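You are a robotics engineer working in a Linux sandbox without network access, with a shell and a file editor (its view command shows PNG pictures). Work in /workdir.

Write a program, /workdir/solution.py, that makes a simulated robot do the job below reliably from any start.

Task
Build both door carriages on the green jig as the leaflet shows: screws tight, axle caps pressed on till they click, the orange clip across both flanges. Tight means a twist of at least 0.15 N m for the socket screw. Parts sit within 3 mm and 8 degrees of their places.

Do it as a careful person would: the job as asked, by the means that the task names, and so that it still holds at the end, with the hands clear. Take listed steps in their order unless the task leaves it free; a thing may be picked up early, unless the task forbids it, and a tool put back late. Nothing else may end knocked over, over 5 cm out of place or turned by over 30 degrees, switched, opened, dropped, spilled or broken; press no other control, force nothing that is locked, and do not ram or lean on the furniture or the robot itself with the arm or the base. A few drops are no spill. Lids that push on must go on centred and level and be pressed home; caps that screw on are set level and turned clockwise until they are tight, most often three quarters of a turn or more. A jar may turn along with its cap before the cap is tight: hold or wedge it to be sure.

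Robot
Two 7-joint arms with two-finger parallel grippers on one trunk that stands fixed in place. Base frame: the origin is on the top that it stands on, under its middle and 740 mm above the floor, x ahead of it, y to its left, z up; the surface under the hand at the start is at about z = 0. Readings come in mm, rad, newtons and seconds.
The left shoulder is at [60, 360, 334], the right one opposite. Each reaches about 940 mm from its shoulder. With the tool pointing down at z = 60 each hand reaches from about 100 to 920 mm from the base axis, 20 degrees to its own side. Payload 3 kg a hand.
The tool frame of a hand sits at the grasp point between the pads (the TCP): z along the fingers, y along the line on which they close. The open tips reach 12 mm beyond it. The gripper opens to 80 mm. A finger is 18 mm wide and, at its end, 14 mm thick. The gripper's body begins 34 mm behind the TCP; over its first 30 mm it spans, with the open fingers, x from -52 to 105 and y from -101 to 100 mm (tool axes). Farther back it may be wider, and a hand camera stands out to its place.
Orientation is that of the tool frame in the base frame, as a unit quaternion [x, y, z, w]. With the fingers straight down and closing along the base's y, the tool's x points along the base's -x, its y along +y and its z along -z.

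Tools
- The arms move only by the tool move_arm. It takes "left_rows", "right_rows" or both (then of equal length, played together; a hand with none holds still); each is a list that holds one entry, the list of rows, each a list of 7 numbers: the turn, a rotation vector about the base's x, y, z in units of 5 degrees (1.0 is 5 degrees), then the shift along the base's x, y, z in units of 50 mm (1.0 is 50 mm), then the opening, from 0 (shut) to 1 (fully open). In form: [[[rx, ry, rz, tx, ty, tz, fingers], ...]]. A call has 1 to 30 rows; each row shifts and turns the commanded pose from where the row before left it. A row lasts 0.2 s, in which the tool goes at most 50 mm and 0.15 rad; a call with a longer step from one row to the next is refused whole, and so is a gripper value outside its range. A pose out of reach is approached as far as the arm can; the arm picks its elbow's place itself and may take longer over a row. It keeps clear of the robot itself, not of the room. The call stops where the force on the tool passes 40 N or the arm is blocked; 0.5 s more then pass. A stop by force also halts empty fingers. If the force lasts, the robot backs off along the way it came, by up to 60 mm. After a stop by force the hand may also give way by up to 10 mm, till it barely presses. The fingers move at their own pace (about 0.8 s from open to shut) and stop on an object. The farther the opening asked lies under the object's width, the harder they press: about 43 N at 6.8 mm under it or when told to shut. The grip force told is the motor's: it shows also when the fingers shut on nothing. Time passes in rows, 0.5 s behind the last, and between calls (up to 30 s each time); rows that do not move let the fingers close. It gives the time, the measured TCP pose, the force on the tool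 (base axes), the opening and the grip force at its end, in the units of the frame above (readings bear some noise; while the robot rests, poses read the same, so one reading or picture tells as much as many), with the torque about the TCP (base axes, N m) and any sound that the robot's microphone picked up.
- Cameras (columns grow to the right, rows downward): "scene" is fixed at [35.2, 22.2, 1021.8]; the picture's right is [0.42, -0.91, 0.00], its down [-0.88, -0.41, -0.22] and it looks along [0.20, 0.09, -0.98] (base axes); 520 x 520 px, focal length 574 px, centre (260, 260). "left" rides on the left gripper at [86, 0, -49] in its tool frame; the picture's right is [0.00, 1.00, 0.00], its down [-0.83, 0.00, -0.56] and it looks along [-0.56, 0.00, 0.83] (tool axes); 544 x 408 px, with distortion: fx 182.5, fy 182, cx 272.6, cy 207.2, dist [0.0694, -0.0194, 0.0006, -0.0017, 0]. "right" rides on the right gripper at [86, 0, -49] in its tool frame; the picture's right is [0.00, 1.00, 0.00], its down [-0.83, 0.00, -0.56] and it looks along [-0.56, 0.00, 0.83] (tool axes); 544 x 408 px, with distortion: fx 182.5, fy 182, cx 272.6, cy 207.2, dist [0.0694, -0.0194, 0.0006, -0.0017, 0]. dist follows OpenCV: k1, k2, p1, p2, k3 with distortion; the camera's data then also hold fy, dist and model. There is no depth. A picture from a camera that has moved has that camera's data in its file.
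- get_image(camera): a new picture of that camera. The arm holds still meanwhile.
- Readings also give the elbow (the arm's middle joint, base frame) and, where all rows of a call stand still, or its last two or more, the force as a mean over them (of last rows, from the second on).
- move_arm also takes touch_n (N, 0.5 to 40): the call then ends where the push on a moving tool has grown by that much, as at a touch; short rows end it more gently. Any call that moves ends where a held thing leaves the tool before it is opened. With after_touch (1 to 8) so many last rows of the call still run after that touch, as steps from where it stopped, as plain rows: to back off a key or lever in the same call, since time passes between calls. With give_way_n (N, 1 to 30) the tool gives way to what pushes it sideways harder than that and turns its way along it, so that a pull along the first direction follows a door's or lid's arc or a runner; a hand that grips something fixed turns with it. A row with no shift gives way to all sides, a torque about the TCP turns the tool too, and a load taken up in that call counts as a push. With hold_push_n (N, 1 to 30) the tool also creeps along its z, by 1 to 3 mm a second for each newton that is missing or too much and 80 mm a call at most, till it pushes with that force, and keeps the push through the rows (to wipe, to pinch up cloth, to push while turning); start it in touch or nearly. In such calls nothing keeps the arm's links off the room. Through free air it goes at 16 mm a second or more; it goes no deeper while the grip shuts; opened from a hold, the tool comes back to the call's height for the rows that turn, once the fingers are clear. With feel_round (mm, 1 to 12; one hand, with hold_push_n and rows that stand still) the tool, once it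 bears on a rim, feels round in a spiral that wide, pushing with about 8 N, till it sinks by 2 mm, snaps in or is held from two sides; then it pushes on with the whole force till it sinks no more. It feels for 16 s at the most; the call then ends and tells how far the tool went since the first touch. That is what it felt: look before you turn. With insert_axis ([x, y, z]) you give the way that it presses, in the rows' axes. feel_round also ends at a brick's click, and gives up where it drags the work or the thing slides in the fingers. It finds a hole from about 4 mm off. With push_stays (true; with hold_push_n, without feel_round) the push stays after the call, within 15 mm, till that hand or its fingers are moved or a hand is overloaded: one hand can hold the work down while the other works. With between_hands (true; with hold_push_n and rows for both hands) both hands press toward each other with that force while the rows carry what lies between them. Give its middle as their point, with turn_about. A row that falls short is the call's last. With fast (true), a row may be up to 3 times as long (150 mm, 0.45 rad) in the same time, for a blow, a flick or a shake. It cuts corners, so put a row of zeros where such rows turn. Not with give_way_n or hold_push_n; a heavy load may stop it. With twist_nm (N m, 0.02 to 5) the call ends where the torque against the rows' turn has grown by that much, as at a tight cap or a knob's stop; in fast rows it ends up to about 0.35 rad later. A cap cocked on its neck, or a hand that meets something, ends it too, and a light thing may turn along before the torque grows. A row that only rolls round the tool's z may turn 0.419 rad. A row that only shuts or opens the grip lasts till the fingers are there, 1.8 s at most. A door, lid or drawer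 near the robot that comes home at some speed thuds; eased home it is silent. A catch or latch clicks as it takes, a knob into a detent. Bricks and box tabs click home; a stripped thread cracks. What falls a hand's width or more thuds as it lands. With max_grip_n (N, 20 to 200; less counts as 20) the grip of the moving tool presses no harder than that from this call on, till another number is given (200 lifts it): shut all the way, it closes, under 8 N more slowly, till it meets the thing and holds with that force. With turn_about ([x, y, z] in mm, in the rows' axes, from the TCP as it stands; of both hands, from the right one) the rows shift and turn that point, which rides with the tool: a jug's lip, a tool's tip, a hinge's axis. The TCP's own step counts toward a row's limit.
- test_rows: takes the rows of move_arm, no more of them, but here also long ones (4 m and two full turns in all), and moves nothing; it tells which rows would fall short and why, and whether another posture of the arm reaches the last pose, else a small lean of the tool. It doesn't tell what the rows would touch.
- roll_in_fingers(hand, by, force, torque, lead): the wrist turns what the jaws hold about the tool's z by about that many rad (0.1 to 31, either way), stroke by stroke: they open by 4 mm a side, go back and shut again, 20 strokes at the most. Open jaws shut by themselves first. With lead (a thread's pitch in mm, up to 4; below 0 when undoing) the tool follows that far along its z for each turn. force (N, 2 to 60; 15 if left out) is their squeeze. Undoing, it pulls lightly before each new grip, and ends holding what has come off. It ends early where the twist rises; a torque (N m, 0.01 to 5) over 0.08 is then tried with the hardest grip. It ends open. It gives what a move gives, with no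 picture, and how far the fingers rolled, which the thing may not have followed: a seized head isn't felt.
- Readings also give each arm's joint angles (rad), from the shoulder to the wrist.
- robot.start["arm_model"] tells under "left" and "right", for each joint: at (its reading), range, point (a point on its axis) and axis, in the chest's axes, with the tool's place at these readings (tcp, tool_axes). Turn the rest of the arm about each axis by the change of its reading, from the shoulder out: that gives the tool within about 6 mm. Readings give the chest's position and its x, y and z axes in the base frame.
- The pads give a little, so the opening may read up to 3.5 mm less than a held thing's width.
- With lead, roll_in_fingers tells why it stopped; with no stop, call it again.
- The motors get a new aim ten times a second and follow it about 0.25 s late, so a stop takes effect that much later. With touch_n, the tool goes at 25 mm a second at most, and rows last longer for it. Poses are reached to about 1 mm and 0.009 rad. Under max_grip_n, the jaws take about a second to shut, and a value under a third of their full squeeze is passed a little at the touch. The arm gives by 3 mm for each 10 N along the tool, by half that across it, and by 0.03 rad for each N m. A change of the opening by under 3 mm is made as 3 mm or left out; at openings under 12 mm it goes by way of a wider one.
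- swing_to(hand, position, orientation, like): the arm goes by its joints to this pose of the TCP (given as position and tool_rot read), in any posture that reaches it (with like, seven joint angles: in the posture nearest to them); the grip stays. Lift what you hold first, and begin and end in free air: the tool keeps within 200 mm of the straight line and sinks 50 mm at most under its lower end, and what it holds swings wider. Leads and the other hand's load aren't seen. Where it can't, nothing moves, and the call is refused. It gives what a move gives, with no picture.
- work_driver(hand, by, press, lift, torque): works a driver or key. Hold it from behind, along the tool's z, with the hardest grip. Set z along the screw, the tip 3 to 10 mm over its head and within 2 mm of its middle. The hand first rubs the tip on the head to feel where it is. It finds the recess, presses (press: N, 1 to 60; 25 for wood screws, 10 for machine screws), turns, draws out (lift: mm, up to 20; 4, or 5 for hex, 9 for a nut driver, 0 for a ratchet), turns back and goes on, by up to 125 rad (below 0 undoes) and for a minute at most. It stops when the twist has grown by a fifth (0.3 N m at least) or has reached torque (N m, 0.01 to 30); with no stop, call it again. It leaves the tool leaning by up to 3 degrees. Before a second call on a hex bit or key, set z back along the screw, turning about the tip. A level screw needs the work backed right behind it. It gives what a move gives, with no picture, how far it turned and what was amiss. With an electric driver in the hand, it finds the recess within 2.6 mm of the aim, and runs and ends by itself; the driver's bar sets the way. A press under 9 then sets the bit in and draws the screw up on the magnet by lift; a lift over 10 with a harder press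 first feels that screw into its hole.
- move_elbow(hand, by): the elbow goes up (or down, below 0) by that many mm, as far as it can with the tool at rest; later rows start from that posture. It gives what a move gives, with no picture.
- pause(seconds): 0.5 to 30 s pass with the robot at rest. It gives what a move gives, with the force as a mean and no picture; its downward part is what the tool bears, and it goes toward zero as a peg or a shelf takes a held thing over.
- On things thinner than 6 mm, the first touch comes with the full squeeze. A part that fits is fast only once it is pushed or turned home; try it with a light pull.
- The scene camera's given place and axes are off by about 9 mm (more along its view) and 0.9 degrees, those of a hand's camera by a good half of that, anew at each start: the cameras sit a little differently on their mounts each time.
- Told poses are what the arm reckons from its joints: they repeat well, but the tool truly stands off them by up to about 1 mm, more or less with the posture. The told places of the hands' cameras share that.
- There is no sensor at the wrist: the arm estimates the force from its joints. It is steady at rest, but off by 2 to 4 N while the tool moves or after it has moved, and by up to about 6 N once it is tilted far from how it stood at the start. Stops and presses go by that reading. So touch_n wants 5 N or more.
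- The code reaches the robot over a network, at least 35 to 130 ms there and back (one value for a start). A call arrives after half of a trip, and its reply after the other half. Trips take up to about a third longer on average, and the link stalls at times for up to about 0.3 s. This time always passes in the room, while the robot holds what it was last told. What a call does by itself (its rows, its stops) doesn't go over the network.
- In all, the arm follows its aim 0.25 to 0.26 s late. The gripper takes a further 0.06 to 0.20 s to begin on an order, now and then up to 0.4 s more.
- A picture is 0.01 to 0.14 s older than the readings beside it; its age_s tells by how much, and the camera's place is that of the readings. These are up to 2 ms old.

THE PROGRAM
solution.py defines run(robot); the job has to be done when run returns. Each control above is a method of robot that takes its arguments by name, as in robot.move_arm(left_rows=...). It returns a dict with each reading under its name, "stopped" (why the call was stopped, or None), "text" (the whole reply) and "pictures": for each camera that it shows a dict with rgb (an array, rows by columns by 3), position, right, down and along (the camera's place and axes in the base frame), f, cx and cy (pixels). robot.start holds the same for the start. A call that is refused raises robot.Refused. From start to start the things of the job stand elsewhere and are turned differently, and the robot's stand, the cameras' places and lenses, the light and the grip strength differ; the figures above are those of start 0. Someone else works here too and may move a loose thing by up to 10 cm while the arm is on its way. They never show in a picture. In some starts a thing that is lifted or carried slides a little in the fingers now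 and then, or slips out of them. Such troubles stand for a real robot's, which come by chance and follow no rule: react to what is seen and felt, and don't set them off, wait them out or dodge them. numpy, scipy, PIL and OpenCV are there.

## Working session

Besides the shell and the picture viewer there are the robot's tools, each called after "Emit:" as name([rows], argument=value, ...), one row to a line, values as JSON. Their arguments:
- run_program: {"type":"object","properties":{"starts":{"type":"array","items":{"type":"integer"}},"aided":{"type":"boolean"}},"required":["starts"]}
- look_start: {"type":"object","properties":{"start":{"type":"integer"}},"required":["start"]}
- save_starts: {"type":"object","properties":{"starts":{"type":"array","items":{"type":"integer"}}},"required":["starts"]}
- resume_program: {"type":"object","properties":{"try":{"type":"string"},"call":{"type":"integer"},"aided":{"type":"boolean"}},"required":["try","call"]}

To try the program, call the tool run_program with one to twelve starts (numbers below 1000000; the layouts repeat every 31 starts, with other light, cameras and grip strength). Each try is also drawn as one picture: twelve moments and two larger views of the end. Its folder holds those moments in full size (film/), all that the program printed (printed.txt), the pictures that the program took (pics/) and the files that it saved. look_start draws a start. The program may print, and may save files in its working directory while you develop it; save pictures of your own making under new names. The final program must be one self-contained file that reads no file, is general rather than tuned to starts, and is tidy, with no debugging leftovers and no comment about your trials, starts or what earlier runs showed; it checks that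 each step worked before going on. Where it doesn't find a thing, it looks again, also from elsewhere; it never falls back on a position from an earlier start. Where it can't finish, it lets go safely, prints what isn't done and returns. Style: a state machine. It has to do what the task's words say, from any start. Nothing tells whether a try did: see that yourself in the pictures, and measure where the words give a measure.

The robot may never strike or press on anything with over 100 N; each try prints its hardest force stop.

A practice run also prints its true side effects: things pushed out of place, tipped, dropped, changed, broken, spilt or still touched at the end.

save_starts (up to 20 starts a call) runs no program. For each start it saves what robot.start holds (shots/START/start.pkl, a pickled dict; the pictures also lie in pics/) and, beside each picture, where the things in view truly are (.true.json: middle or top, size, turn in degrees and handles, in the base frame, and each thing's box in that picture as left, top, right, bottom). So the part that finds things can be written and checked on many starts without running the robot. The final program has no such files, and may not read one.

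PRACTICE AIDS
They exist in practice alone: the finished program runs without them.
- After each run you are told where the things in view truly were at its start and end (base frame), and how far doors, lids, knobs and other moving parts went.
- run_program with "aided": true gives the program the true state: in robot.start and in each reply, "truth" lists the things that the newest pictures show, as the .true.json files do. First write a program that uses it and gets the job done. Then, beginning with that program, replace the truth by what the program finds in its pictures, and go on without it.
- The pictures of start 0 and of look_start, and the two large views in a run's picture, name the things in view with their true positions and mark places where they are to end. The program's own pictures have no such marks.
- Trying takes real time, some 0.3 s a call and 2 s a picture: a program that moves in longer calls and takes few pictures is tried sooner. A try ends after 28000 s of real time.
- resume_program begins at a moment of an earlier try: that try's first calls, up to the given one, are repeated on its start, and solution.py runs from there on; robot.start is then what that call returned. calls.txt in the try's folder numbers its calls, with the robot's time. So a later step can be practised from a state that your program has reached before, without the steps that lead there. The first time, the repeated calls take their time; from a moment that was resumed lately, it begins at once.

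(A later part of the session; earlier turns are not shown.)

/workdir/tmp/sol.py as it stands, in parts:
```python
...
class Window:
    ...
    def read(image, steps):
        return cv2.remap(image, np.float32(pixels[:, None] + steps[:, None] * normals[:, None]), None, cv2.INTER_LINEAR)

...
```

View /workdir/tmp/a.png

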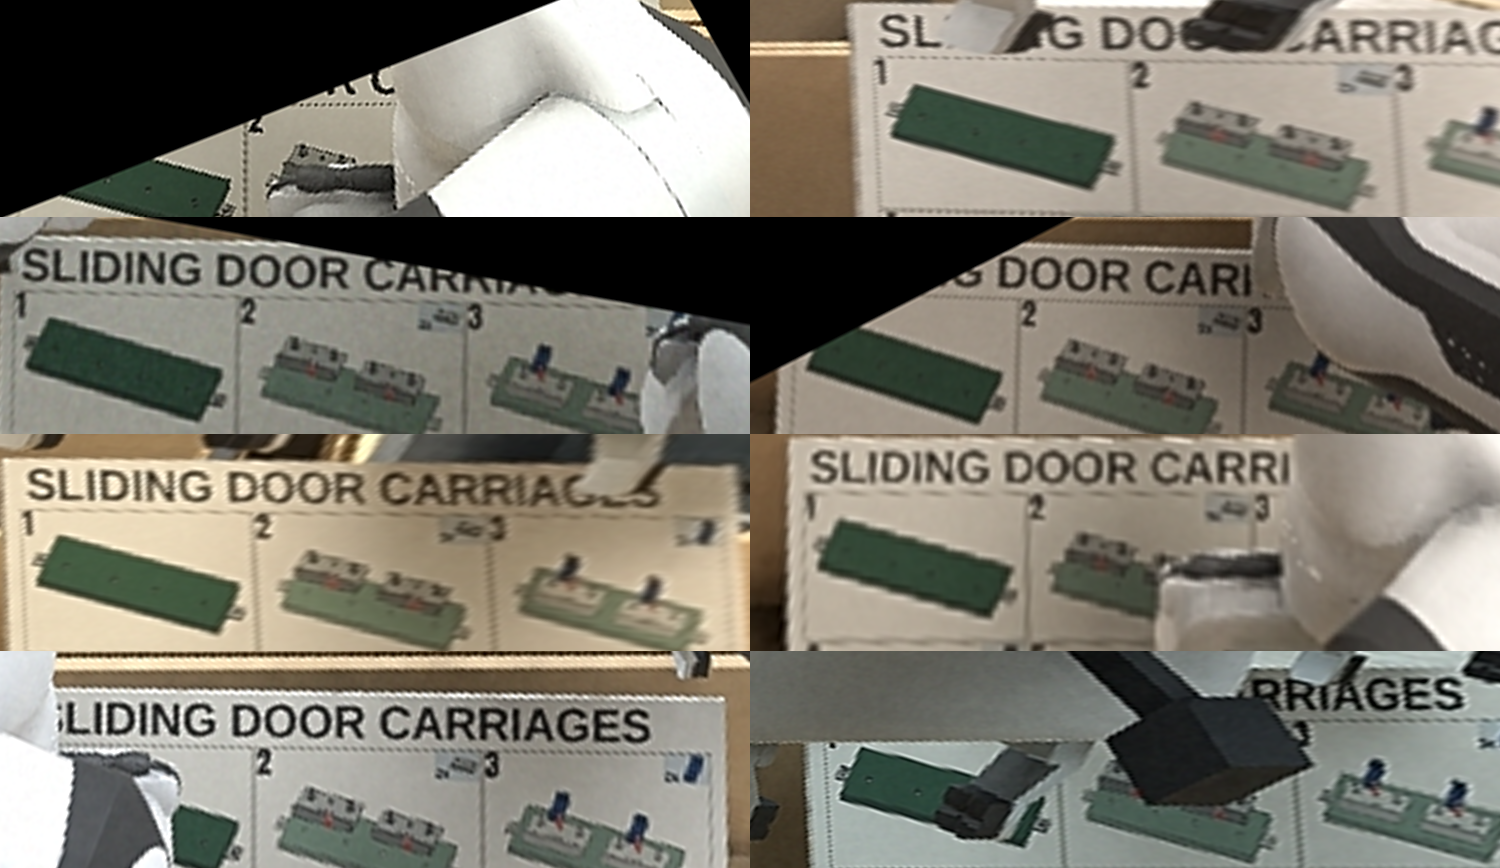

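```bash
cd /workdir; cat src/30_camera.py src/40_sight.py; sed -n 50,200p src/50_chain.py
```

```text
# --------------------------------------------------------------------------------------------- cameras

EYE = np.array([86.0, 0.0, -49.0])              # the hand camera in the tool frame
PAD = np.array([-1.4, 46.0, 3.25])              # middle of the dark pad of a fully open finger, in the tool frame
MOUNT_PLAY = np.array([6, 6, 9, 0.008, 0.008, 0.008])      # how far a camera may sit off its told place and axes
FINGER_PIECES = [np.array([(x * side, y, z) for x, y, z in piece for side in (-1, 1)], float) for piece in (
    [(8, 0.5, 11.5), (7, 14, 12), (9, 0.5, -6.5), (9, 16.5, -3)],
    [(9, 4, -7), (9, 17, -3), (11, 10, -24), (11, 26.5, -24)],
    [(11, 6, -23), (11, 26, -23), (11, 3, -36), (11, 27, -36)])]
BODY_EDGE = np.array([19.0, 0.0, -33.0])        # the gripper's body hides the picture from this point down


class Camera:
    """What has been learnt about one hand camera."""

    def __init__(self):
        self.offset = np.zeros(6)               # shift and turn from the told pose, in the camera's axes
        self.told_mount = None                  # the told camera in the told tool frame
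        self.lag = np.zeros(3)                  # from the told places of the tool to those of the camera
        self.shift = np.zeros(3)                # from the camera's told places to those that both arms share
        self.fingers = np.eye(4)                # where the fingers truly are in the told tool frame
        self.tint = None                        # log(red / green) and log(green / blue) of the bare table

    @property
    def mount(self):
        return mount_pose(self.offset)

    def calibrate(self, views):
        """Finds the camera's true mount from the finger pads and from flecks of the table seen in several views."""
        tools, told = np.array([view.told_tool for view in views]), np.array([view.told for view in views])
        terms = np.concatenate([np.tile(np.eye(3), (len(views), 1, 1)), tools[:, :3, :3]], 2).reshape(-1, 6)
        found = np.linalg.lstsq(np.vstack([terms, np.eye(6)[:3] / 2]), np.r_[(told - tools)[:, :3, 3].ravel(), 0, 0, 0])[0]
        turn = Rotation.from_matrix(np.swapaxes(tools[:, :3, :3], 1, 2) @ told[:, :3, :3]).mean()
        self.lag, self.told_mount = found[:3], rigid(found[3:], turn.as_matrix())
        pads = find_pads(views)
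        self.adjust(views, pads, np.empty((0, 6)))
        spots = np.array([(x, y, 0) for x in range(80, 480, 8) for y in range(-440, 440, 8)], float)
        logs = np.log(np.vstack([view.sample(view.rgb, spots[view.shows(spots)]) for view in views]) + 1.0)
        self.tint = np.median(logs[:, :2] - logs[:, 1:], 0)
        for reach in (12, 4):
            self.adjust(views, pads, match_flecks(views, reach))

    def adjust(self, views, pads, matches):
        told, first = np.array([view.told for view in views]), views[0]
        ends = [(told[matches[:, k].astype(int)], first.rays(matches[:, 2 + 2 * k:4 + 2 * k])) for k in (0, 1)]
        tool = inverse(self.told_mount)
        pad_rays = unit(first.rays(pads))

        def pads_off(offset):
            seen = carry(inverse(mount_pose(offset)) @ tool, [PAD * [1, -1, 1], PAD])
            return pad_rays * norm(seen)[:, None] - seen

        def misfit(offset):
            spots = []
            for poses, rays in ends:
                poses = poses @ mount_pose(offset)
                ways = np.einsum('nij,nj->ni', poses[:, :3, :3], rays)
                spots.append(poses[:, :2, 3] - ways[:, :2] * poses[:, 2:3, 3] / ways[:, 2:])
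            return np.r_[(spots[0] - spots[1]).ravel(), 0.4 * pads_off(offset).ravel(), 0.3 * offset / MOUNT_PLAY]

        for loss in ('soft_l1', 'cauchy'):
            self.offset = least_squares(misfit, self.offset, loss=loss, f_scale=0.5, x_scale=MOUNT_PLAY).x
        self.fingers = frame(*pads_off(self.offset).mean(0) @ (inverse(self.mount) @ tool)[:3, :3])
        for view in views:
            view.remount()


def mount_pose(offset):
    return rigid(offset[:3], Rotation.from_rotvec(offset[3:]).as_matrix())


class View:
    """One picture of a hand camera, with the pose of the tool that took it."""

    def __init__(self, camera, picture, told_tool, opening, others=()):
        self.camera, self.rgb, self.told_tool, self.opening = camera, np.asarray(picture['rgb']), told_tool, opening
        self.others = others                    # balls that cover the other arm
        axes = np.array([picture['right'], picture['down'], picture['along']], float).T
        self.told = rigid(picture['position'], Rotation.from_matrix(axes).as_matrix())
        self.lens = np.array([[picture['f'], 0, picture['cx'] - 0.5], [0, picture['fy'], picture['cy'] - 0.5],
                              [0, 0, 1.0]])
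        self.distortion = np.array(picture['dist'], float)
        self.size = np.array(self.rgb.shape[1::-1])
        if camera.told_mount is None:
            camera.told_mount = inverse(told_tool) @ self.told
        self.remount()

    @cached_property
    def smooth(self):
        return cv2.GaussianBlur(np.float32(self.rgb), (0, 0), 0.6)

    @cached_property
    def hues(self):
        """How much redder than green, and how much greener than blue, each pixel is than the bare table."""
        logs = np.log(self.smooth + 3)
        return np.moveaxis(logs[..., :2] - logs[..., 1:] - np.float32(self.camera.tint), 2, 0)

    @cached_property
    def colours(self):
        return {name: np.uint8(255 * fit) for name, fit in sort_colours(self).items()}

    def colour(self, name):
        return self.colours[name] / np.float32(255)

    def remount(self):
        self.pose = shifted(self.told @ self.camera.mount, self.camera.shift)
        self.tool = shifted(self.told @ inverse(self.camera.told_mount) @ self.camera.fingers, self.camera.shift)
        self.eye = self.pose[:3, 3]
        hand = np.zeros(self.rgb.shape[:2], np.uint8)
        for piece, side in itertools.product(FINGER_PIECES, (-1, 1)):
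            self.paint(hand, carry(self.tool, (piece + [0, self.opening / 2, 0]) * [1, side, 1]))
        hand[int(self.project(carry(self.tool, BODY_EDGE))[1]):] = 1
        hand[[0, -1]] = hand[:, [0, -1]] = 1
        self.open = 1 - cv2.dilate(hand, np.ones((5, 5)))          # 1 where the gripper does not hide the room

    def paint(self, mask, corners):
        """Fills the outline of a convex body."""
        outline = cv2.convexHull(np.round(self.project(corners) * 8).astype(np.int32))
        cv2.fillConvexPoly(mask, outline, 1, shift=3)

    def depth(self, points):
        return (points - self.eye) @ self.pose[:3, 2]

    def project(self, points):
        """Column and row of points in the base frame; points far outside the view land outside the picture."""
        local = (points - self.eye) @ self.pose[:3, :3]
        depth = np.maximum(local[..., 2], np.hypot(local[..., 0], local[..., 1]) / 2.2 + 1e-6)
        x, y = local[..., 0] / depth, local[..., 1] / depth
        k1, k2, p1, p2, k3 = self.distortion
        square = x * x + y * y
        swell = 1 + square * (k1 + square * (k2 + square * k3))
        bent = np.stack([x * swell + 2 * p1 * x * y + p2 * (square + 2 * x * x),
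                         y * swell + 2 * p2 * x * y + p1 * (square + 2 * y * y)], -1)
        return bent * self.lens.diagonal()[:2] + self.lens[:2, 2]

    def rays(self, pixels):
        """Directions of pixels in the camera's axes."""
        pixels = np.asarray(pixels, float).reshape(-1, 1, 2)
        if not len(pixels):
            return np.empty((0, 3))
        flat = cv2.undistortPointsIter(pixels, self.lens, self.distortion, None, None, (3, 40, 1e-6))[:, 0]
        return np.c_[flat, np.ones(len(flat))]

    def land(self, pixels, height):
        """Where the rays of pixels come down to a height."""
        ways = self.rays(pixels) @ self.pose[:3, :3].T
        return self.eye + ways * (height - self.eye[2]) / np.minimum(ways[:, 2:], -1e-3)

    def sample(self, image, points):
        columns, rows = np.clip(np.round(self.project(points)), 0, self.size - 1).astype(int).T
        return image[rows, columns]

    def shows(self, points):
        """Which points lie inside the picture and are not behind the gripper."""
        return self.sample(self.open, points) > 0


def find_pads(views):
    """Middles of the two dark finger pads, which keep their place in all views of the open gripper."""
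    grey = np.median([view.rgb.max(2) for view in views], 0)
    found = []
    for side in (-1, 1):
        column, row = views[0].project(carry(views[0].tool, PAD * [1, side, 1])).astype(int)
        window = grey[row - 50:row + 45, column - 50:column + 50]
        level = (np.percentile(window, 3) + 0.45 * np.median(window)) / 1.45
        _, _, stats, middles = cv2.connectedComponentsWithStats((window < level).astype(np.uint8))
        found.append(middles[1 + np.argmax(stats[1:, cv2.CC_STAT_AREA])] + [column - 50, row - 50])
    return np.array(found)


def flatten(view, spots):
    """The table at a grid of spots, as if seen from straight above: its fine grain, and where that shows well."""
    pixels = view.project(spots).astype(np.float32)
    logs = np.log(cv2.GaussianBlur(view.rgb, (0, 0), 2) + np.float32(1))
    bare = np.abs(logs[..., :2] - logs[..., 1:] - view.camera.tint).max(2) < 0.08
    usable = cv2.remap(view.open & bare, pixels, None, cv2.INTER_NEAREST)
    usable &= view.depth(spots) < np.cbrt(view.eye[2] * 420 ** 2)
    grey = cv2.remap(np.log(view.rgb.mean(2, np.float32) + 5), pixels, None, cv2.INTER_CUBIC)
    return (cv2.GaussianBlur(grey, (0, 0), 1.2) - cv2.GaussianBlur(grey, (0, 0), 5),
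            cv2.erode(usable, np.ones((23, 23)), borderValue=0))


def match_flecks(views, reach):
    """Rows of (view, other view, pixel in the one, pixel in the other) that show the same fleck of the table."""
    middle = np.mean([view.eye[1] for view in views])
    spots = np.dstack(np.meshgrid(np.arange(0.0, 580), np.arange(-440, 440) + middle, 0, indexing='ij'))
    flats = [flatten(view, spots) for view in views]
    half, rows = 10 + reach, []
    for first, (grain, usable) in enumerate(flats):
        flecks = cv2.goodFeaturesToTrack(grain, 70, 0.03, 14, mask=usable, blockSize=7)
        for j, i in ([] if flecks is None else flecks[:, 0].astype(int)):
            for second in range(first + 1, len(views)):
                area = flats[second][0][max(i - half, 0):i + half + 1, max(j - half, 0):j + half + 1]
                if not flats[second][1][i, j] or area.shape != (2 * half + 1, 2 * half + 1):
                    continue
                fit = cv2.matchTemplate(area, grain[i - 10:i + 11, j - 10:j + 11], cv2.TM_CCOEFF_NORMED)
                a, b = np.unravel_index(fit.argmax(), fit.shape)
                if fit[a, b] > 0.8 and min(a, b) > 0 and max(a, b) < 2 * reach:
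                    shift = [a + peak(*fit[a - 1:a + 2, b]) - reach, b + peak(*fit[a, b - 1:b + 2]) - reach, 0]
                    rows.append([first, second, *views[first].project(spots[i, j]),
                                 *views[second].project(spots[i, j] + shift)])
    return np.array(rows).reshape(-1, 6)


def peak(before, top, after):
    """Where the top of a parabola through three values lies, from the middle one."""
    return 0.5 * (before - after) / np.minimum(before - 2 * top + after, -1e-9)

# ----------------------------------------------------------------------------------------------- sight

ON_TOP = np.array([4.0, 4.0, 0.01, 1e-4, 1e-4, 0.15])      # play in mm and rad of a thing that rests on a level top
ANYHOW = np.array([4.0, 4.0, 4.0, 0.25, 0.25, 0.25])       # the same for a part that may lie in any way


def ramp(values, none, full):
    return np.clip((values - none) / (full - none), 0, 1)


def sort_colours(view):
    """For each colour of the job, how well each pixel fits it (0 to 1), judged against the bare table."""
    red, yellow = view.hues
    bare = (np.abs(red) < 0.06) & (np.abs(yellow) < 0.06) & (view.open > 0)
    light = view.smooth.max(2)
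    light /= np.median(light[bare]) if bare.sum() > 3000 else 160
    blue, green = ramp(yellow, -0.3, -0.46), ramp(red - yellow, -0.1, -0.24) * ramp(red, -0.14, -0.3)
    crimson = ramp(0.35 * red - yellow, -0.02, 0.06)
    plain = (1 - blue) * (1 - green) * ramp(red, 0.45, 0.3)
    return {'blue': blue, 'green': green, 'paper': ramp(red + yellow, -0.06, -0.16),
            'red': ramp(red, 0.18, 0.48) * crimson * ramp(light, 0.2, 0.3),
            'orange': ramp(red, 0.17, 0.31) * (1 - crimson) * ramp(light, 0.2, 0.3),
            'wood': ramp(red + yellow, 0.03, 0.1),
            'grey': ramp(red + yellow, -0.08, -0.24) * plain * ramp(light, 0.2, 0.35),
            'black': ramp(light, 0.55, 0.3) * np.maximum(plain, ramp(light, 0.2, 0.12))}


def cover(view, things, margin=0):
    """Mask of the pixels that the things take up, and of margin pixels around them."""
    mask = np.zeros_like(view.open)
    for thing in things:
        for solid in thing.kind.solids:
            points = carry(thing.pose, np.vstack([solid.corners, solid.edges(np.full(3, 1000.0))[0]]))
            points = points[view.depth(points) > 10]
            if len(points):
                view.paint(mask, points)
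    return cv2.dilate(mask, np.ones((2 * margin + 1,) * 2))


class Window:
    """A square piece of a picture, scaled so that outlines of one kind of thing are cheap to try in it."""

    def __init__(self, view, kind, colour, usable, middle, slack):
        self.view, self.kind = view, kind
        radius = 1.1 * norm(view.project(middle + kind.radius * ROUND) - view.project(middle)).max()
        self.scale = min(26 / radius, 2.0)
        self.rim = int(np.ceil(max(3, 2.5 * self.scale)))
        self.half, self.slack = int(radius * self.scale) + self.rim + 1, int(slack * self.scale) + 1
        self.centre = view.project(middle)
        warp = np.c_[np.eye(2) * self.scale, self.half + self.slack - self.centre * self.scale]
        size = (2 * (self.half + self.slack) + 1,) * 2
        self.known = cv2.warpAffine(np.float32(usable), warp, size)
        self.votes = cv2.warpAffine((2 * colour - 1) * usable, warp, size)

    def stencil(self, pose):
        """Weights that are positive inside the thing's outline and negative on a band around it."""
        inside = np.zeros((2 * self.half + 1,) * 2, np.uint8)
        pixels = (self.view.project(carry(pose, self.kind.corners)) - self.centre) * self.scale + self.half
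        ends = np.cumsum([len(solid.corners) for solid in self.kind.solids])[:-1]
        for piece in np.split(np.round(pixels * 8).astype(np.int32), ends):
            cv2.fillConvexPoly(inside, cv2.convexHull(piece), 1, shift=3)
        band = cv2.dilate(inside, cv2.getStructuringElement(cv2.MORPH_ELLIPSE, (2 * self.rim + 1,) * 2)) - inside
        return np.float32(inside / max(inside.sum(), 1) - band / max(band.sum(), 1)) / 2

    def scores(self, pose):
        """The score of the outline at each place in the window."""
        return cv2.matchTemplate(self.votes, self.stencil(pose), cv2.TM_CCORR)
< truncated lines 277-333 >
...nd.radius:
            shown &= ~other.hides(world, view.eye)
    return points[shown], tangents[shown]


def filling(view, thing, blockers):
    """The share of the thing's faces, just inside its edges, that shows its colour."""
    points, core = visible_edges(view, thing, blockers)[0], thing.kind.core
    inner = carry(thing.pose, core + 0.8 * (points - core))
    return view.sample(view.colour(thing.kind.colour), inner).mean() if len(points) else 0.0


def find_edges(view, pixels, normals, reach):
    """How far along each normal the nearest strong edge of the picture lies, and a weight for it."""
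    steps = np.arange(-reach - 0.75, reach + 0.76, 0.25)
    line = pixels[:, None] + steps[:, None] * normals[:, None]
    beside = normals[:, None, ::-1] * [-0.8, 0.8]
    profile = sum(cv2.remap(view.smooth, np.float32(line + beside * side), None, cv2.INTER_CUBIC) for side in BOTH) / 2
    slope, steps = norm(profile[:, 4:] - profile[:, :-4]), steps[2:-2]
    inner = slope[:, 1:-1]
    crests = inner * (inner >= slope[:, :-2]) * (inner >= slope[:, 2:])
    best, every = np.argmax(np.sqrt(crests) * np.exp(-0.7 * (steps[1:-1] / reach) ** 2), 1), np.arange(len(pixels))
    offsets = steps[best + 1] + 0.25 * peak(*(slope[every, best + k] for k in range(3))).clip(-1, 1)
    shade = np.maximum(170 / (profile.mean((1, 2)) + 60), 1)
    return offsets, ramp(crests[every, best] * shade, 6, 26)


def find_outline(view, thing, pixels, normals, reach):
    """How far along each normal the thing's colour ends, and a weight that is 0 off its outline."""
    def read(image, steps):
        return cv2.remap(image, np.float32(pixels[:, None] + steps[:, None] * normals[:, None]), None, cv2.INTER_LINEAR)

    steps = np.arange(-reach - 1.5, reach + 1.51, 0.25)
    outward = np.round(read(np.float32(cover(view, [thing])), np.array([-1.8, 1.8])) @ [1, -1])
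    sums = np.cumsum(read(2 * view.colour(thing.kind.colour) - 1, steps) * outward[:, None], 1)
    best, top = np.argmax(sums - 0.05 * np.abs(steps), 1), sums.max(1)
    return steps[best] + 0.125, ramp(np.minimum(top, top - sums[:, -1]), 0.5, 4)


def fit_edges(thing, views, play, blockers=(), axes=np.eye(3), rough=(), fine=(2.5, 1.5, 1.5)):
    """Moves the thing, within its play along and about the axes, until its edges lie on those in the views.

    It looks for the outline of its colour within the rough reaches (pixels), then for all its edges within the
    fine ones.  Gives the pose and the share of the edges that the pictures bear out.
    """
    pose, moved, support = thing.pose, np.zeros(6), 0.0
    for stage, reach in enumerate([*rough, *fine]):
        if stage in (0, len(rough)):
            seen = [(view, *visible_edges(view, Thing(thing.kind, pose), blockers)) for view in views]
            seen = [entry for entry in seen if len(entry[1]) > 5]
        if not seen:
            return pose, 0.0
        middle, rows = carry(pose, thing.kind.middle), []
        for view, points, tangents in seen:
            world = carry(pose, points)
            ways = np.stack([tangents @ pose[:3, :3].T, *(np.broadcast_to(axis, world.shape) for axis in axes.T),
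                             *(np.cross(axis, world - middle) for axis in axes.T)])
            pixels = view.project(world)
            flow = (view.project(world + 1e-3 * ways) - pixels) / 1e-3
            normals = unit(flow[0])[:, ::-1] * [-1, 1]
            found = (find_outline(view, Thing(thing.kind, pose), pixels, normals, reach) if stage < len(rough)
                     else find_edges(view, pixels, normals, reach))
            rows.append(((flow[1:] * normals).sum(2).T, *found))
        slopes, offsets, strengths = (np.concatenate(column) for column in zip(*rows))
        step = np.zeros(6)
        for _ in range(4):
            weights = strengths / (1 + ((offsets - slopes @ step) / (0.35 * reach)) ** 2)
            step = np.linalg.solve((slopes.T * weights) @ slopes + np.diag(play ** -2.0),
                                   (slopes.T * weights) @ offsets - moved / play ** 2)
        turn = Rotation.from_rotvec(axes @ step[3:]).as_matrix()
        pose, moved = rigid(middle + axes @ step[:3] - turn @ middle, turn) @ pose, moved + step
        support = np.mean(strengths * np.exp(-((offsets - slopes @ step) / 0.8) ** 2))
    return pose, support


@dataclass
class Sighting:
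    thing: Thing
    outline: float                              # how well the colour fits the outline
    shown: float                                # the share of the outline that is in view
    support: float                              # the share of the edges that the picture bears out
    fill: float = 1.0                           # the share of the faces that show the colour

    @property
    def score(self):
        return self.outline + self.support

    @property
    def sound(self):
        return self.outline > 0.5 and self.shown > 0.55 and self.score > 0.9 and self.thing.doubt < 15


def blobs(mask):
    """The pixels of each patch of a mask."""
    _, labels, stats, _ = cv2.connectedComponentsWithStats(mask)
    return [np.argwhere(labels == label)[:, ::-1] for label in 1 + np.flatnonzero(stats[1:, cv2.CC_STAT_AREA] > 12)]


def blob_spot(view, kind, pixels, ground, least):
    """Where the middle of a thing that shows at these pixels would be; None if they cannot show such a thing."""
    spot = view.land(pixels.mean(0), ground(view, pixels.mean(0)) + carry(kind.rest, kind.middle)[2])[0]
    reach = norm(spot - view.eye)
    area = np.prod(np.sort(kind.size)[1:]) * (view.lens[0, 0] / max(view.depth(spot), 1)) ** 2
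    return spot if reach < 470 and view.eye[2] - spot[2] > 0.33 * reach and least < len(pixels) / area < 5 else None


def spot_things(view, kind, usable, ground, blockers=()):
    """All things of a kind that the view shows lying in their usual way."""
    colour, usable, found = view.colour(kind.colour), usable.copy(), []
    for pixels in blobs(cv2.morphologyEx(np.uint8(colour > 0.5) & usable, cv2.MORPH_CLOSE, np.ones((3, 3)))):
        for _ in range(3):
            best, floor, spot = None, ground(view, pixels.mean(0)), blob_spot(view, kind, pixels, ground, 0.15)
            if spot is None:
                break
            for pose in search(view, kind, colour, usable, spot, np.ptp(pixels, axis=0).max() / 2.5):
                pose, support = fit_edges(Thing(kind, pose), [view], ON_TOP, blockers, rough=(8, 4))
                outline, shown = rate(view, Thing(kind, pose), usable)
                thing = Thing(kind, pose, (norm(spot - view.eye) / 200 / max(shown * min(2 * support, 1), 0.1)) ** 2)
                if ground(view, view.project(thing.middle)) == floor and (not best or outline + support > best.score):
                    best = Sighting(thing, outline, shown, support)
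            if best is None or best.outline < 0.3 or best.shown < 0.4:
                break
            found.append(best)
            usable &= 1 - cover(view, [best.thing], 1)
            pixels = pixels[usable[pixels[:, 1], pixels[:, 0]] > 0]
            if len(pixels) < 12:
                break
    return found


def rank_turns(kind, sights, middle, reach, step):
    """For turns of all sorts, the pose near the middle whose outline best fits the colour; the best first."""
    grid = middle + np.stack(np.meshgrid(*[np.arange(-reach, reach + 0.1, step)] * 3), -1).reshape(-1, 3)
    grid = grid[grid[:, 2] > 0.3 * kind.size.min()]
    windows = [Window(view, kind, colour, usable, middle, 1.6 * reach * view.lens[0, 0] / norm(middle - view.eye))
               for view, colour, usable in sights]
    places, found = [window.places(grid) for window in windows], []
    pitches = range(0, 61, 15) if kind is BRACKET else range(0, 181, 30)
    for pitch, yaw, spin in itertools.product(pitches, range(0, 360, 15), range(0, kind.period or 1, 90)):
        if pitch % 180 or spin == 0 and yaw < max(kind.period, 1):
            turn = frame(yaw=yaw, pitch=pitch) @ frame(yaw=spin) @ frame(*-kind.middle)
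            scores = sum(window.scores(shifted(turn, middle))[place] for window, place in zip(windows, places))
            found.append((scores.max(), shifted(turn, grid[scores.argmax()])))
    return [pose for _, pose in sorted(found, key=lambda entry: -entry[0])]


def wrong_way_up(thing, views):
    """How far (0 to 1) the views fail to show a dark opening in the thing's underside, or show one on its top."""
    doubts = []
    for view in views if thing.kind.hollow else []:
        facing = unit(thing.middle - view.eye) @ thing.pose[:3, 2]
        face = thing.pose @ frame(z=thing.kind.size[2] * (facing < 0))
        inner, rim = (view.sample(view.smooth, carry(face, points))[:, 0].mean() + 5 for points in thing.kind.hollow)
        dark = ramp(1 - inner / rim, 0.05, 0.3)
        doubts.append(ramp(abs(facing), 0.1, 0.45) * (dark if facing < 0 else 1 - dark))
    return sum(doubts) / len(views)


def locate(kind, sights, spot, blockers):
    """A part that lies in any way near the spot, from sights (view, colour, usable pixels) of it from several sides."""
    def fitted(pose):
        pose, support = fit_edges(Thing(kind, pose), views, ANYHOW, blockers, rough=() if kind is WHEEL else (4,),
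                                  fine=(3, 2, 1.5, 1.5))
        thing = Thing(kind, pose)
        outline, shown = np.mean([Window(view, kind, colour, usable, thing.middle, 0).rate(pose)
                                  for view, colour, usable in sights], 0)
        return Sighting(thing, outline, shown, support * (1 - wrong_way_up(thing, views)))

    views, starts = [view for view, _, _ in sights], []
    rough = rank_turns(kind, sights, spot * [1, 1, 0] + 27 * UP, 27, 3)[0]
    axes = slice(0 if kind.period else 2, 3)
    for pose in rank_turns(kind, sights, carry(rough, kind.middle), 6, 1.5):
        if len(starts) < (16 if kind.period else 40) and all(np.abs(pose - other)[:3, axes].max() > 0.35 for other in starts):
            starts.append(pose)
    found = sorted(map(fitted, starts), key=lambda seen: -seen.score)[:3]
    if kind is not BRACKET:
        flips = [frame(*kind.middle, roll=roll) @ frame(*-kind.middle) for roll in (0, 90, 180, 270)]
        found += [fitted(seen.thing.pose @ flip) for seen in found for flip in flips]
    return max(found, key=lambda seen: seen.score)


def settled(thing, right=False):
    """A part with the way that it lies worked out: in its usual way on the table (or taken to fall so), or astray."""
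    kind, pose = thing.kind, thing.pose
    if kind is WHEEL and pose[2, 2] < 0:
        pose = pose @ frame(z=kind.size[2], roll=180)
    if not kind.period:
        pose = pose @ frame(yaw=np.degrees(np.arctan2(-pose[2, 1], -pose[2, 0])))
    floor = max(thing.skin[:, 2].min(), 0)
    if right or floor < 3 and pose[2, :3] @ kind.rest[2, :3] > np.cos(np.radians(12 if kind.radius < 20 else 4)):
        usual = frame(yaw=heading(pose @ inverse(kind.rest))) @ kind.rest
        return Thing(kind, shifted(usual, (thing.middle - carry(usual, kind.middle)) * [1, 1, 0]), 0.5)
    return Thing(kind, pose, astray=shifted(pose, [*-thing.middle[:2], -floor]))
            rotation[:] = rotation @ turns[:, k]
            shift[:] = points[:, k] - rotation @ self.points[k]
        return pose @ self.tool, points, axes

    def step_toward(self, joints, goals, damping):
        """Least joint motion toward the goals, the projector onto the arm's free motion, and the error left."""
        pose, points, axes = self.forward(joints)
        error = np.hstack([(goals[:, :3, 3] - pose[:, :3, 3]) / 1000, turn_between(pose, goals)])
        columns = np.concatenate([np.cross(axes, pose[:, None, :3, 3] - points) / 1000, axes], axis=2)
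        jacobian = columns.transpose(0, 2, 1)
        pseudo = columns @ np.linalg.inv(jacobian @ columns + damping * np.eye(6))
        return (pseudo @ error[..., None])[..., 0], np.eye(7) - pseudo @ jacobian, error

    def guess(self, goals):
        """A posture with the elbow up that is near the one for each goal."""
        wrist = goals[:, :3, 3] - 207 * goals[:, :3, 2] - self.shoulder
        azimuth = np.arctan2(wrist[:, 1], wrist[:, 0])
        yaw = np.arctan2(-goals[:, 0, 1], goals[:, 1, 1])
        reach = np.clip((norm(wrist[:, :2]) - 300) / 500, 0, 1)
        middle = (self.low[6] + self.high[6]) / 2
        roll = (self.sign * (azimuth - yaw) - middle + np.pi) % (2 * np.pi) - np.pi + middle
        zero = np.zeros(len(goals))
        return np.stack([self.sign * azimuth, reach - 0.1, zero, 2.9 - 1.7 * reach, zero, 0.3 + 0.7 * reach, roll], 1)

    def solve(self, goals, seeds=None, swivel=0.0):
        """Postures with the elbow up that reach the goals, and whether they do so inside the joints' ranges."""
        joints = self.guess(goals) if seeds is None else np.array(seeds, float)
        spare = np.array([0.1, 0.1, 0.1, 0.03, 0.15, 0.12, 0.15])
        for round_ in range(14):
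            step, free, error = self.step_toward(joints, goals, 1e-3 if round_ < 6 else 1e-5)
            if round_ < 10:
                step -= np.clip(free[:, :, 2] * (joints[:, 2] - swivel)[:, None] / (free[:, 2, 2:3] + 0.05), -0.3, 0.3)
            step /= np.maximum(1, np.abs(step).max(1) / 0.6)[:, None]
            joints = np.clip(joints + step, self.low - 0.4, self.high + [0.4, 0.4, 0.4, 0.1, 0.4, 0.4, 0.4])
        inside = ((joints > self.low + spare) & (joints < self.high - spare)).all(1)
        return joints, inside & (norm(error[:, :3]) < 5e-4) & (norm(error[:, 3:]) < 5e-3)

    def track(self, joints, poses):
        """The postures that the robot takes when it follows the poses from the given posture."""
        joints, postures = joints[None], []
        for pose in poses:
            for share in (0.5, 1.0, 1.0):
                joints = joints + share * self.step_toward(joints, pose[None], 1e-6)[0]
            postures.append(joints[0])
        return np.array(postures)

    def limbs(self, joints):
        """Tool poses, and balls (x, y, z, radius) that cover shoulder, upper arm, forearm and wrist."""
        pose, points, axes = self.forward(joints)
        shoulder, upper, elbow, wrist = points[:, 0], points[:, 2], points[:, 3], points[:, 4]
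        along, side = self.sign * axes[:, 4], self.sign * axes[:, 5]
        rows = ((shoulder - 62 * axes[:, 1], shoulder + 62 * axes[:, 1], 62, 3),
                (shoulder, upper, 60, 6),
                (elbow - 58 * axes[:, 3], elbow + 58 * axes[:, 3], 58, 3),
                (wrist - 384 * along, wrist - 220 * along, 58, 4),
                (wrist - 190 * along + 50 * side, wrist - 50 * along + 90 * side, 42, 4),
                (wrist, wrist + 80 * side, 52, 3))
        balls = [np.c_[start + (end - start) * s, np.full(len(joints), radius)]
                 for start, end, radius, count in rows for s in np.linspace(0, 1, count)]
        return pose, np.stack(balls, 1)
```

```bash
cd /workdir; cat src/*.py > tmp/all.py; cat > dev/lint.py <<'EOF'
import ast,re,collections
s=open('/workdir/tmp/all.py').read(); t=ast.parse(s)
defs=collections.Counter(); uses=collections.Counter()
for n in ast.walk(t):
    if isinstance(n,(ast.FunctionDef,ast.ClassDef)): defs[n.name]+=1
    elif isinstance(n,ast.Name): (uses if isinstance(n.ctx,ast.Load) else defs)[n.id]+=1
    elif isinstance(n,ast.Attribute): (uses if isinstance(n.ctx,ast.Load) else defs)[n.attr]+=1
    elif isinstance(n,ast.alias): defs[(n.asname or n.name)]+=1
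    elif isinstance(n,ast.arg): defs[n.arg]+=1
print('unused:',[d for d in defs if not uses[d]])
for f in ast.walk(t):
    if isinstance(f,ast.FunctionDef):
        st={n.id for n in ast.walk(f) if isinstance(n,ast.Name) and not isinstance(n.ctx,ast.Load)}|{a.arg for a in f.args.args}
        ld={n.id for n in ast.walk(f) if isinstance(n,ast.Name) and isinstance(n.ctx,ast.Load)}
        if st-ld-{'_','self'}: print(f.name,st-ld-{'_','self'})
L=s.split('\n'); print(len(L),'lines; over 120:',sum(len(l)>120 for l in L))
for i,l in enumerate(L):
    if len(l)>120: print(i+1,len(l),l.strip()[:70])
EOF
python dev/lint.py; cat tmp/x3.py
```

```text
unused: ['run', '__init__', 'survey', 'choose', 'inspect', 'approach', 'pick', 'press', 'check', 'tighten', 'review', 'finish', '_']
edges {'eye'}
2446 lines; over 120: 16
295 123 found = np.linalg.lstsq(np.vstack([terms, np.eye(6)[:3] / 2]), np.r_[(
767 126 if len(starts) < (16 if kind.period else 40) and all(np.abs(pose - oth
997 122 usable &= 1 - cover(view, [thing for thing in shown if thing.kind is k
1036 122 blockers = [other for other in self.things + held if other is not thin
1059 121 """A cost for carrying a part over each point: it is hard to get back 
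1140 125 votes += sign * view.sample(image, (places[:, None] + points).reshape(
1382 123 turns = (Rotation.from_rotvec(shares * yaw * UP) * Rotation.from_rotve
1397 121 postures, fine = self.chain.solve(shifted(poses[pending], level * UP),
1512 122 brackets = [Place(f'{side} bracket', BRACKET, [(base, (x, 1, 18))], 10
1631 135 point, yaw, slope = spot[:3, 3], np.degrees(np.arctan2(-spot[0, 1], sp
1719 127 found = [grip for grip in found if other.distance(carry(grip.pose @ gr
1734 129 others = [self.room.clearance(arm, low[good], width, None, [thing, *sk
1767 122 grips = self.sift([Grip(arm, thing, CRAMPED, local, LEVEL, 0, 0, cost,
1798 124 costs = 0.4 * self.effort(arm, high, hovers) + 3 * askew + 0.2 * np.ma
1837 127 room.loose = [other for other in room.loose if other is thing or all(o
2180 125 if not (shown or seen.outline > 0.45 and seen.support > 0.3 or thing.a

# ---- experiment: forced drops
XR = {'rng': None, 'n': Counter()}
_move = Arm.move
def move(s, poses, rests=0):
    j = CTX['job']
    if XR['rng'] is None: XR['rng'] = np.random.default_rng(int(abs(s.link.robot.start['right_position'][1]) * 100 + abs(s.link.robot.start['left_position'][0]) * 10))
    g = XR['rng']
    if s.load and CTX['state'] == 'CARRY' and len(poses) > 5 and XR['n'][s.load.kind] < {CAP: 3, WHEEL: 1, BRACKET: 1, BLOCK: 1, SCREW: 1, CLIP: 1}[s.load.kind] and g.random() < 0.7:
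        k = int(g.integers(2, len(poses))); XR['n'][s.load.kind] += 1
        _move(s, poses[:k]); load = s.load; w = s.opening
        say('  XX forced drop', load.kind.name, r1(carry(s.pose, load.middle)))
        s.load = None; s.order = w + 7
        s.send(poses[k:k + 2]); s.order = 0.0; s.load = load; s.play([STILL])
        say('  XX still held?'); poses = poses[k + 2:]
    if len(poses): _move(s, poses, rests)
Arm.move = move
```

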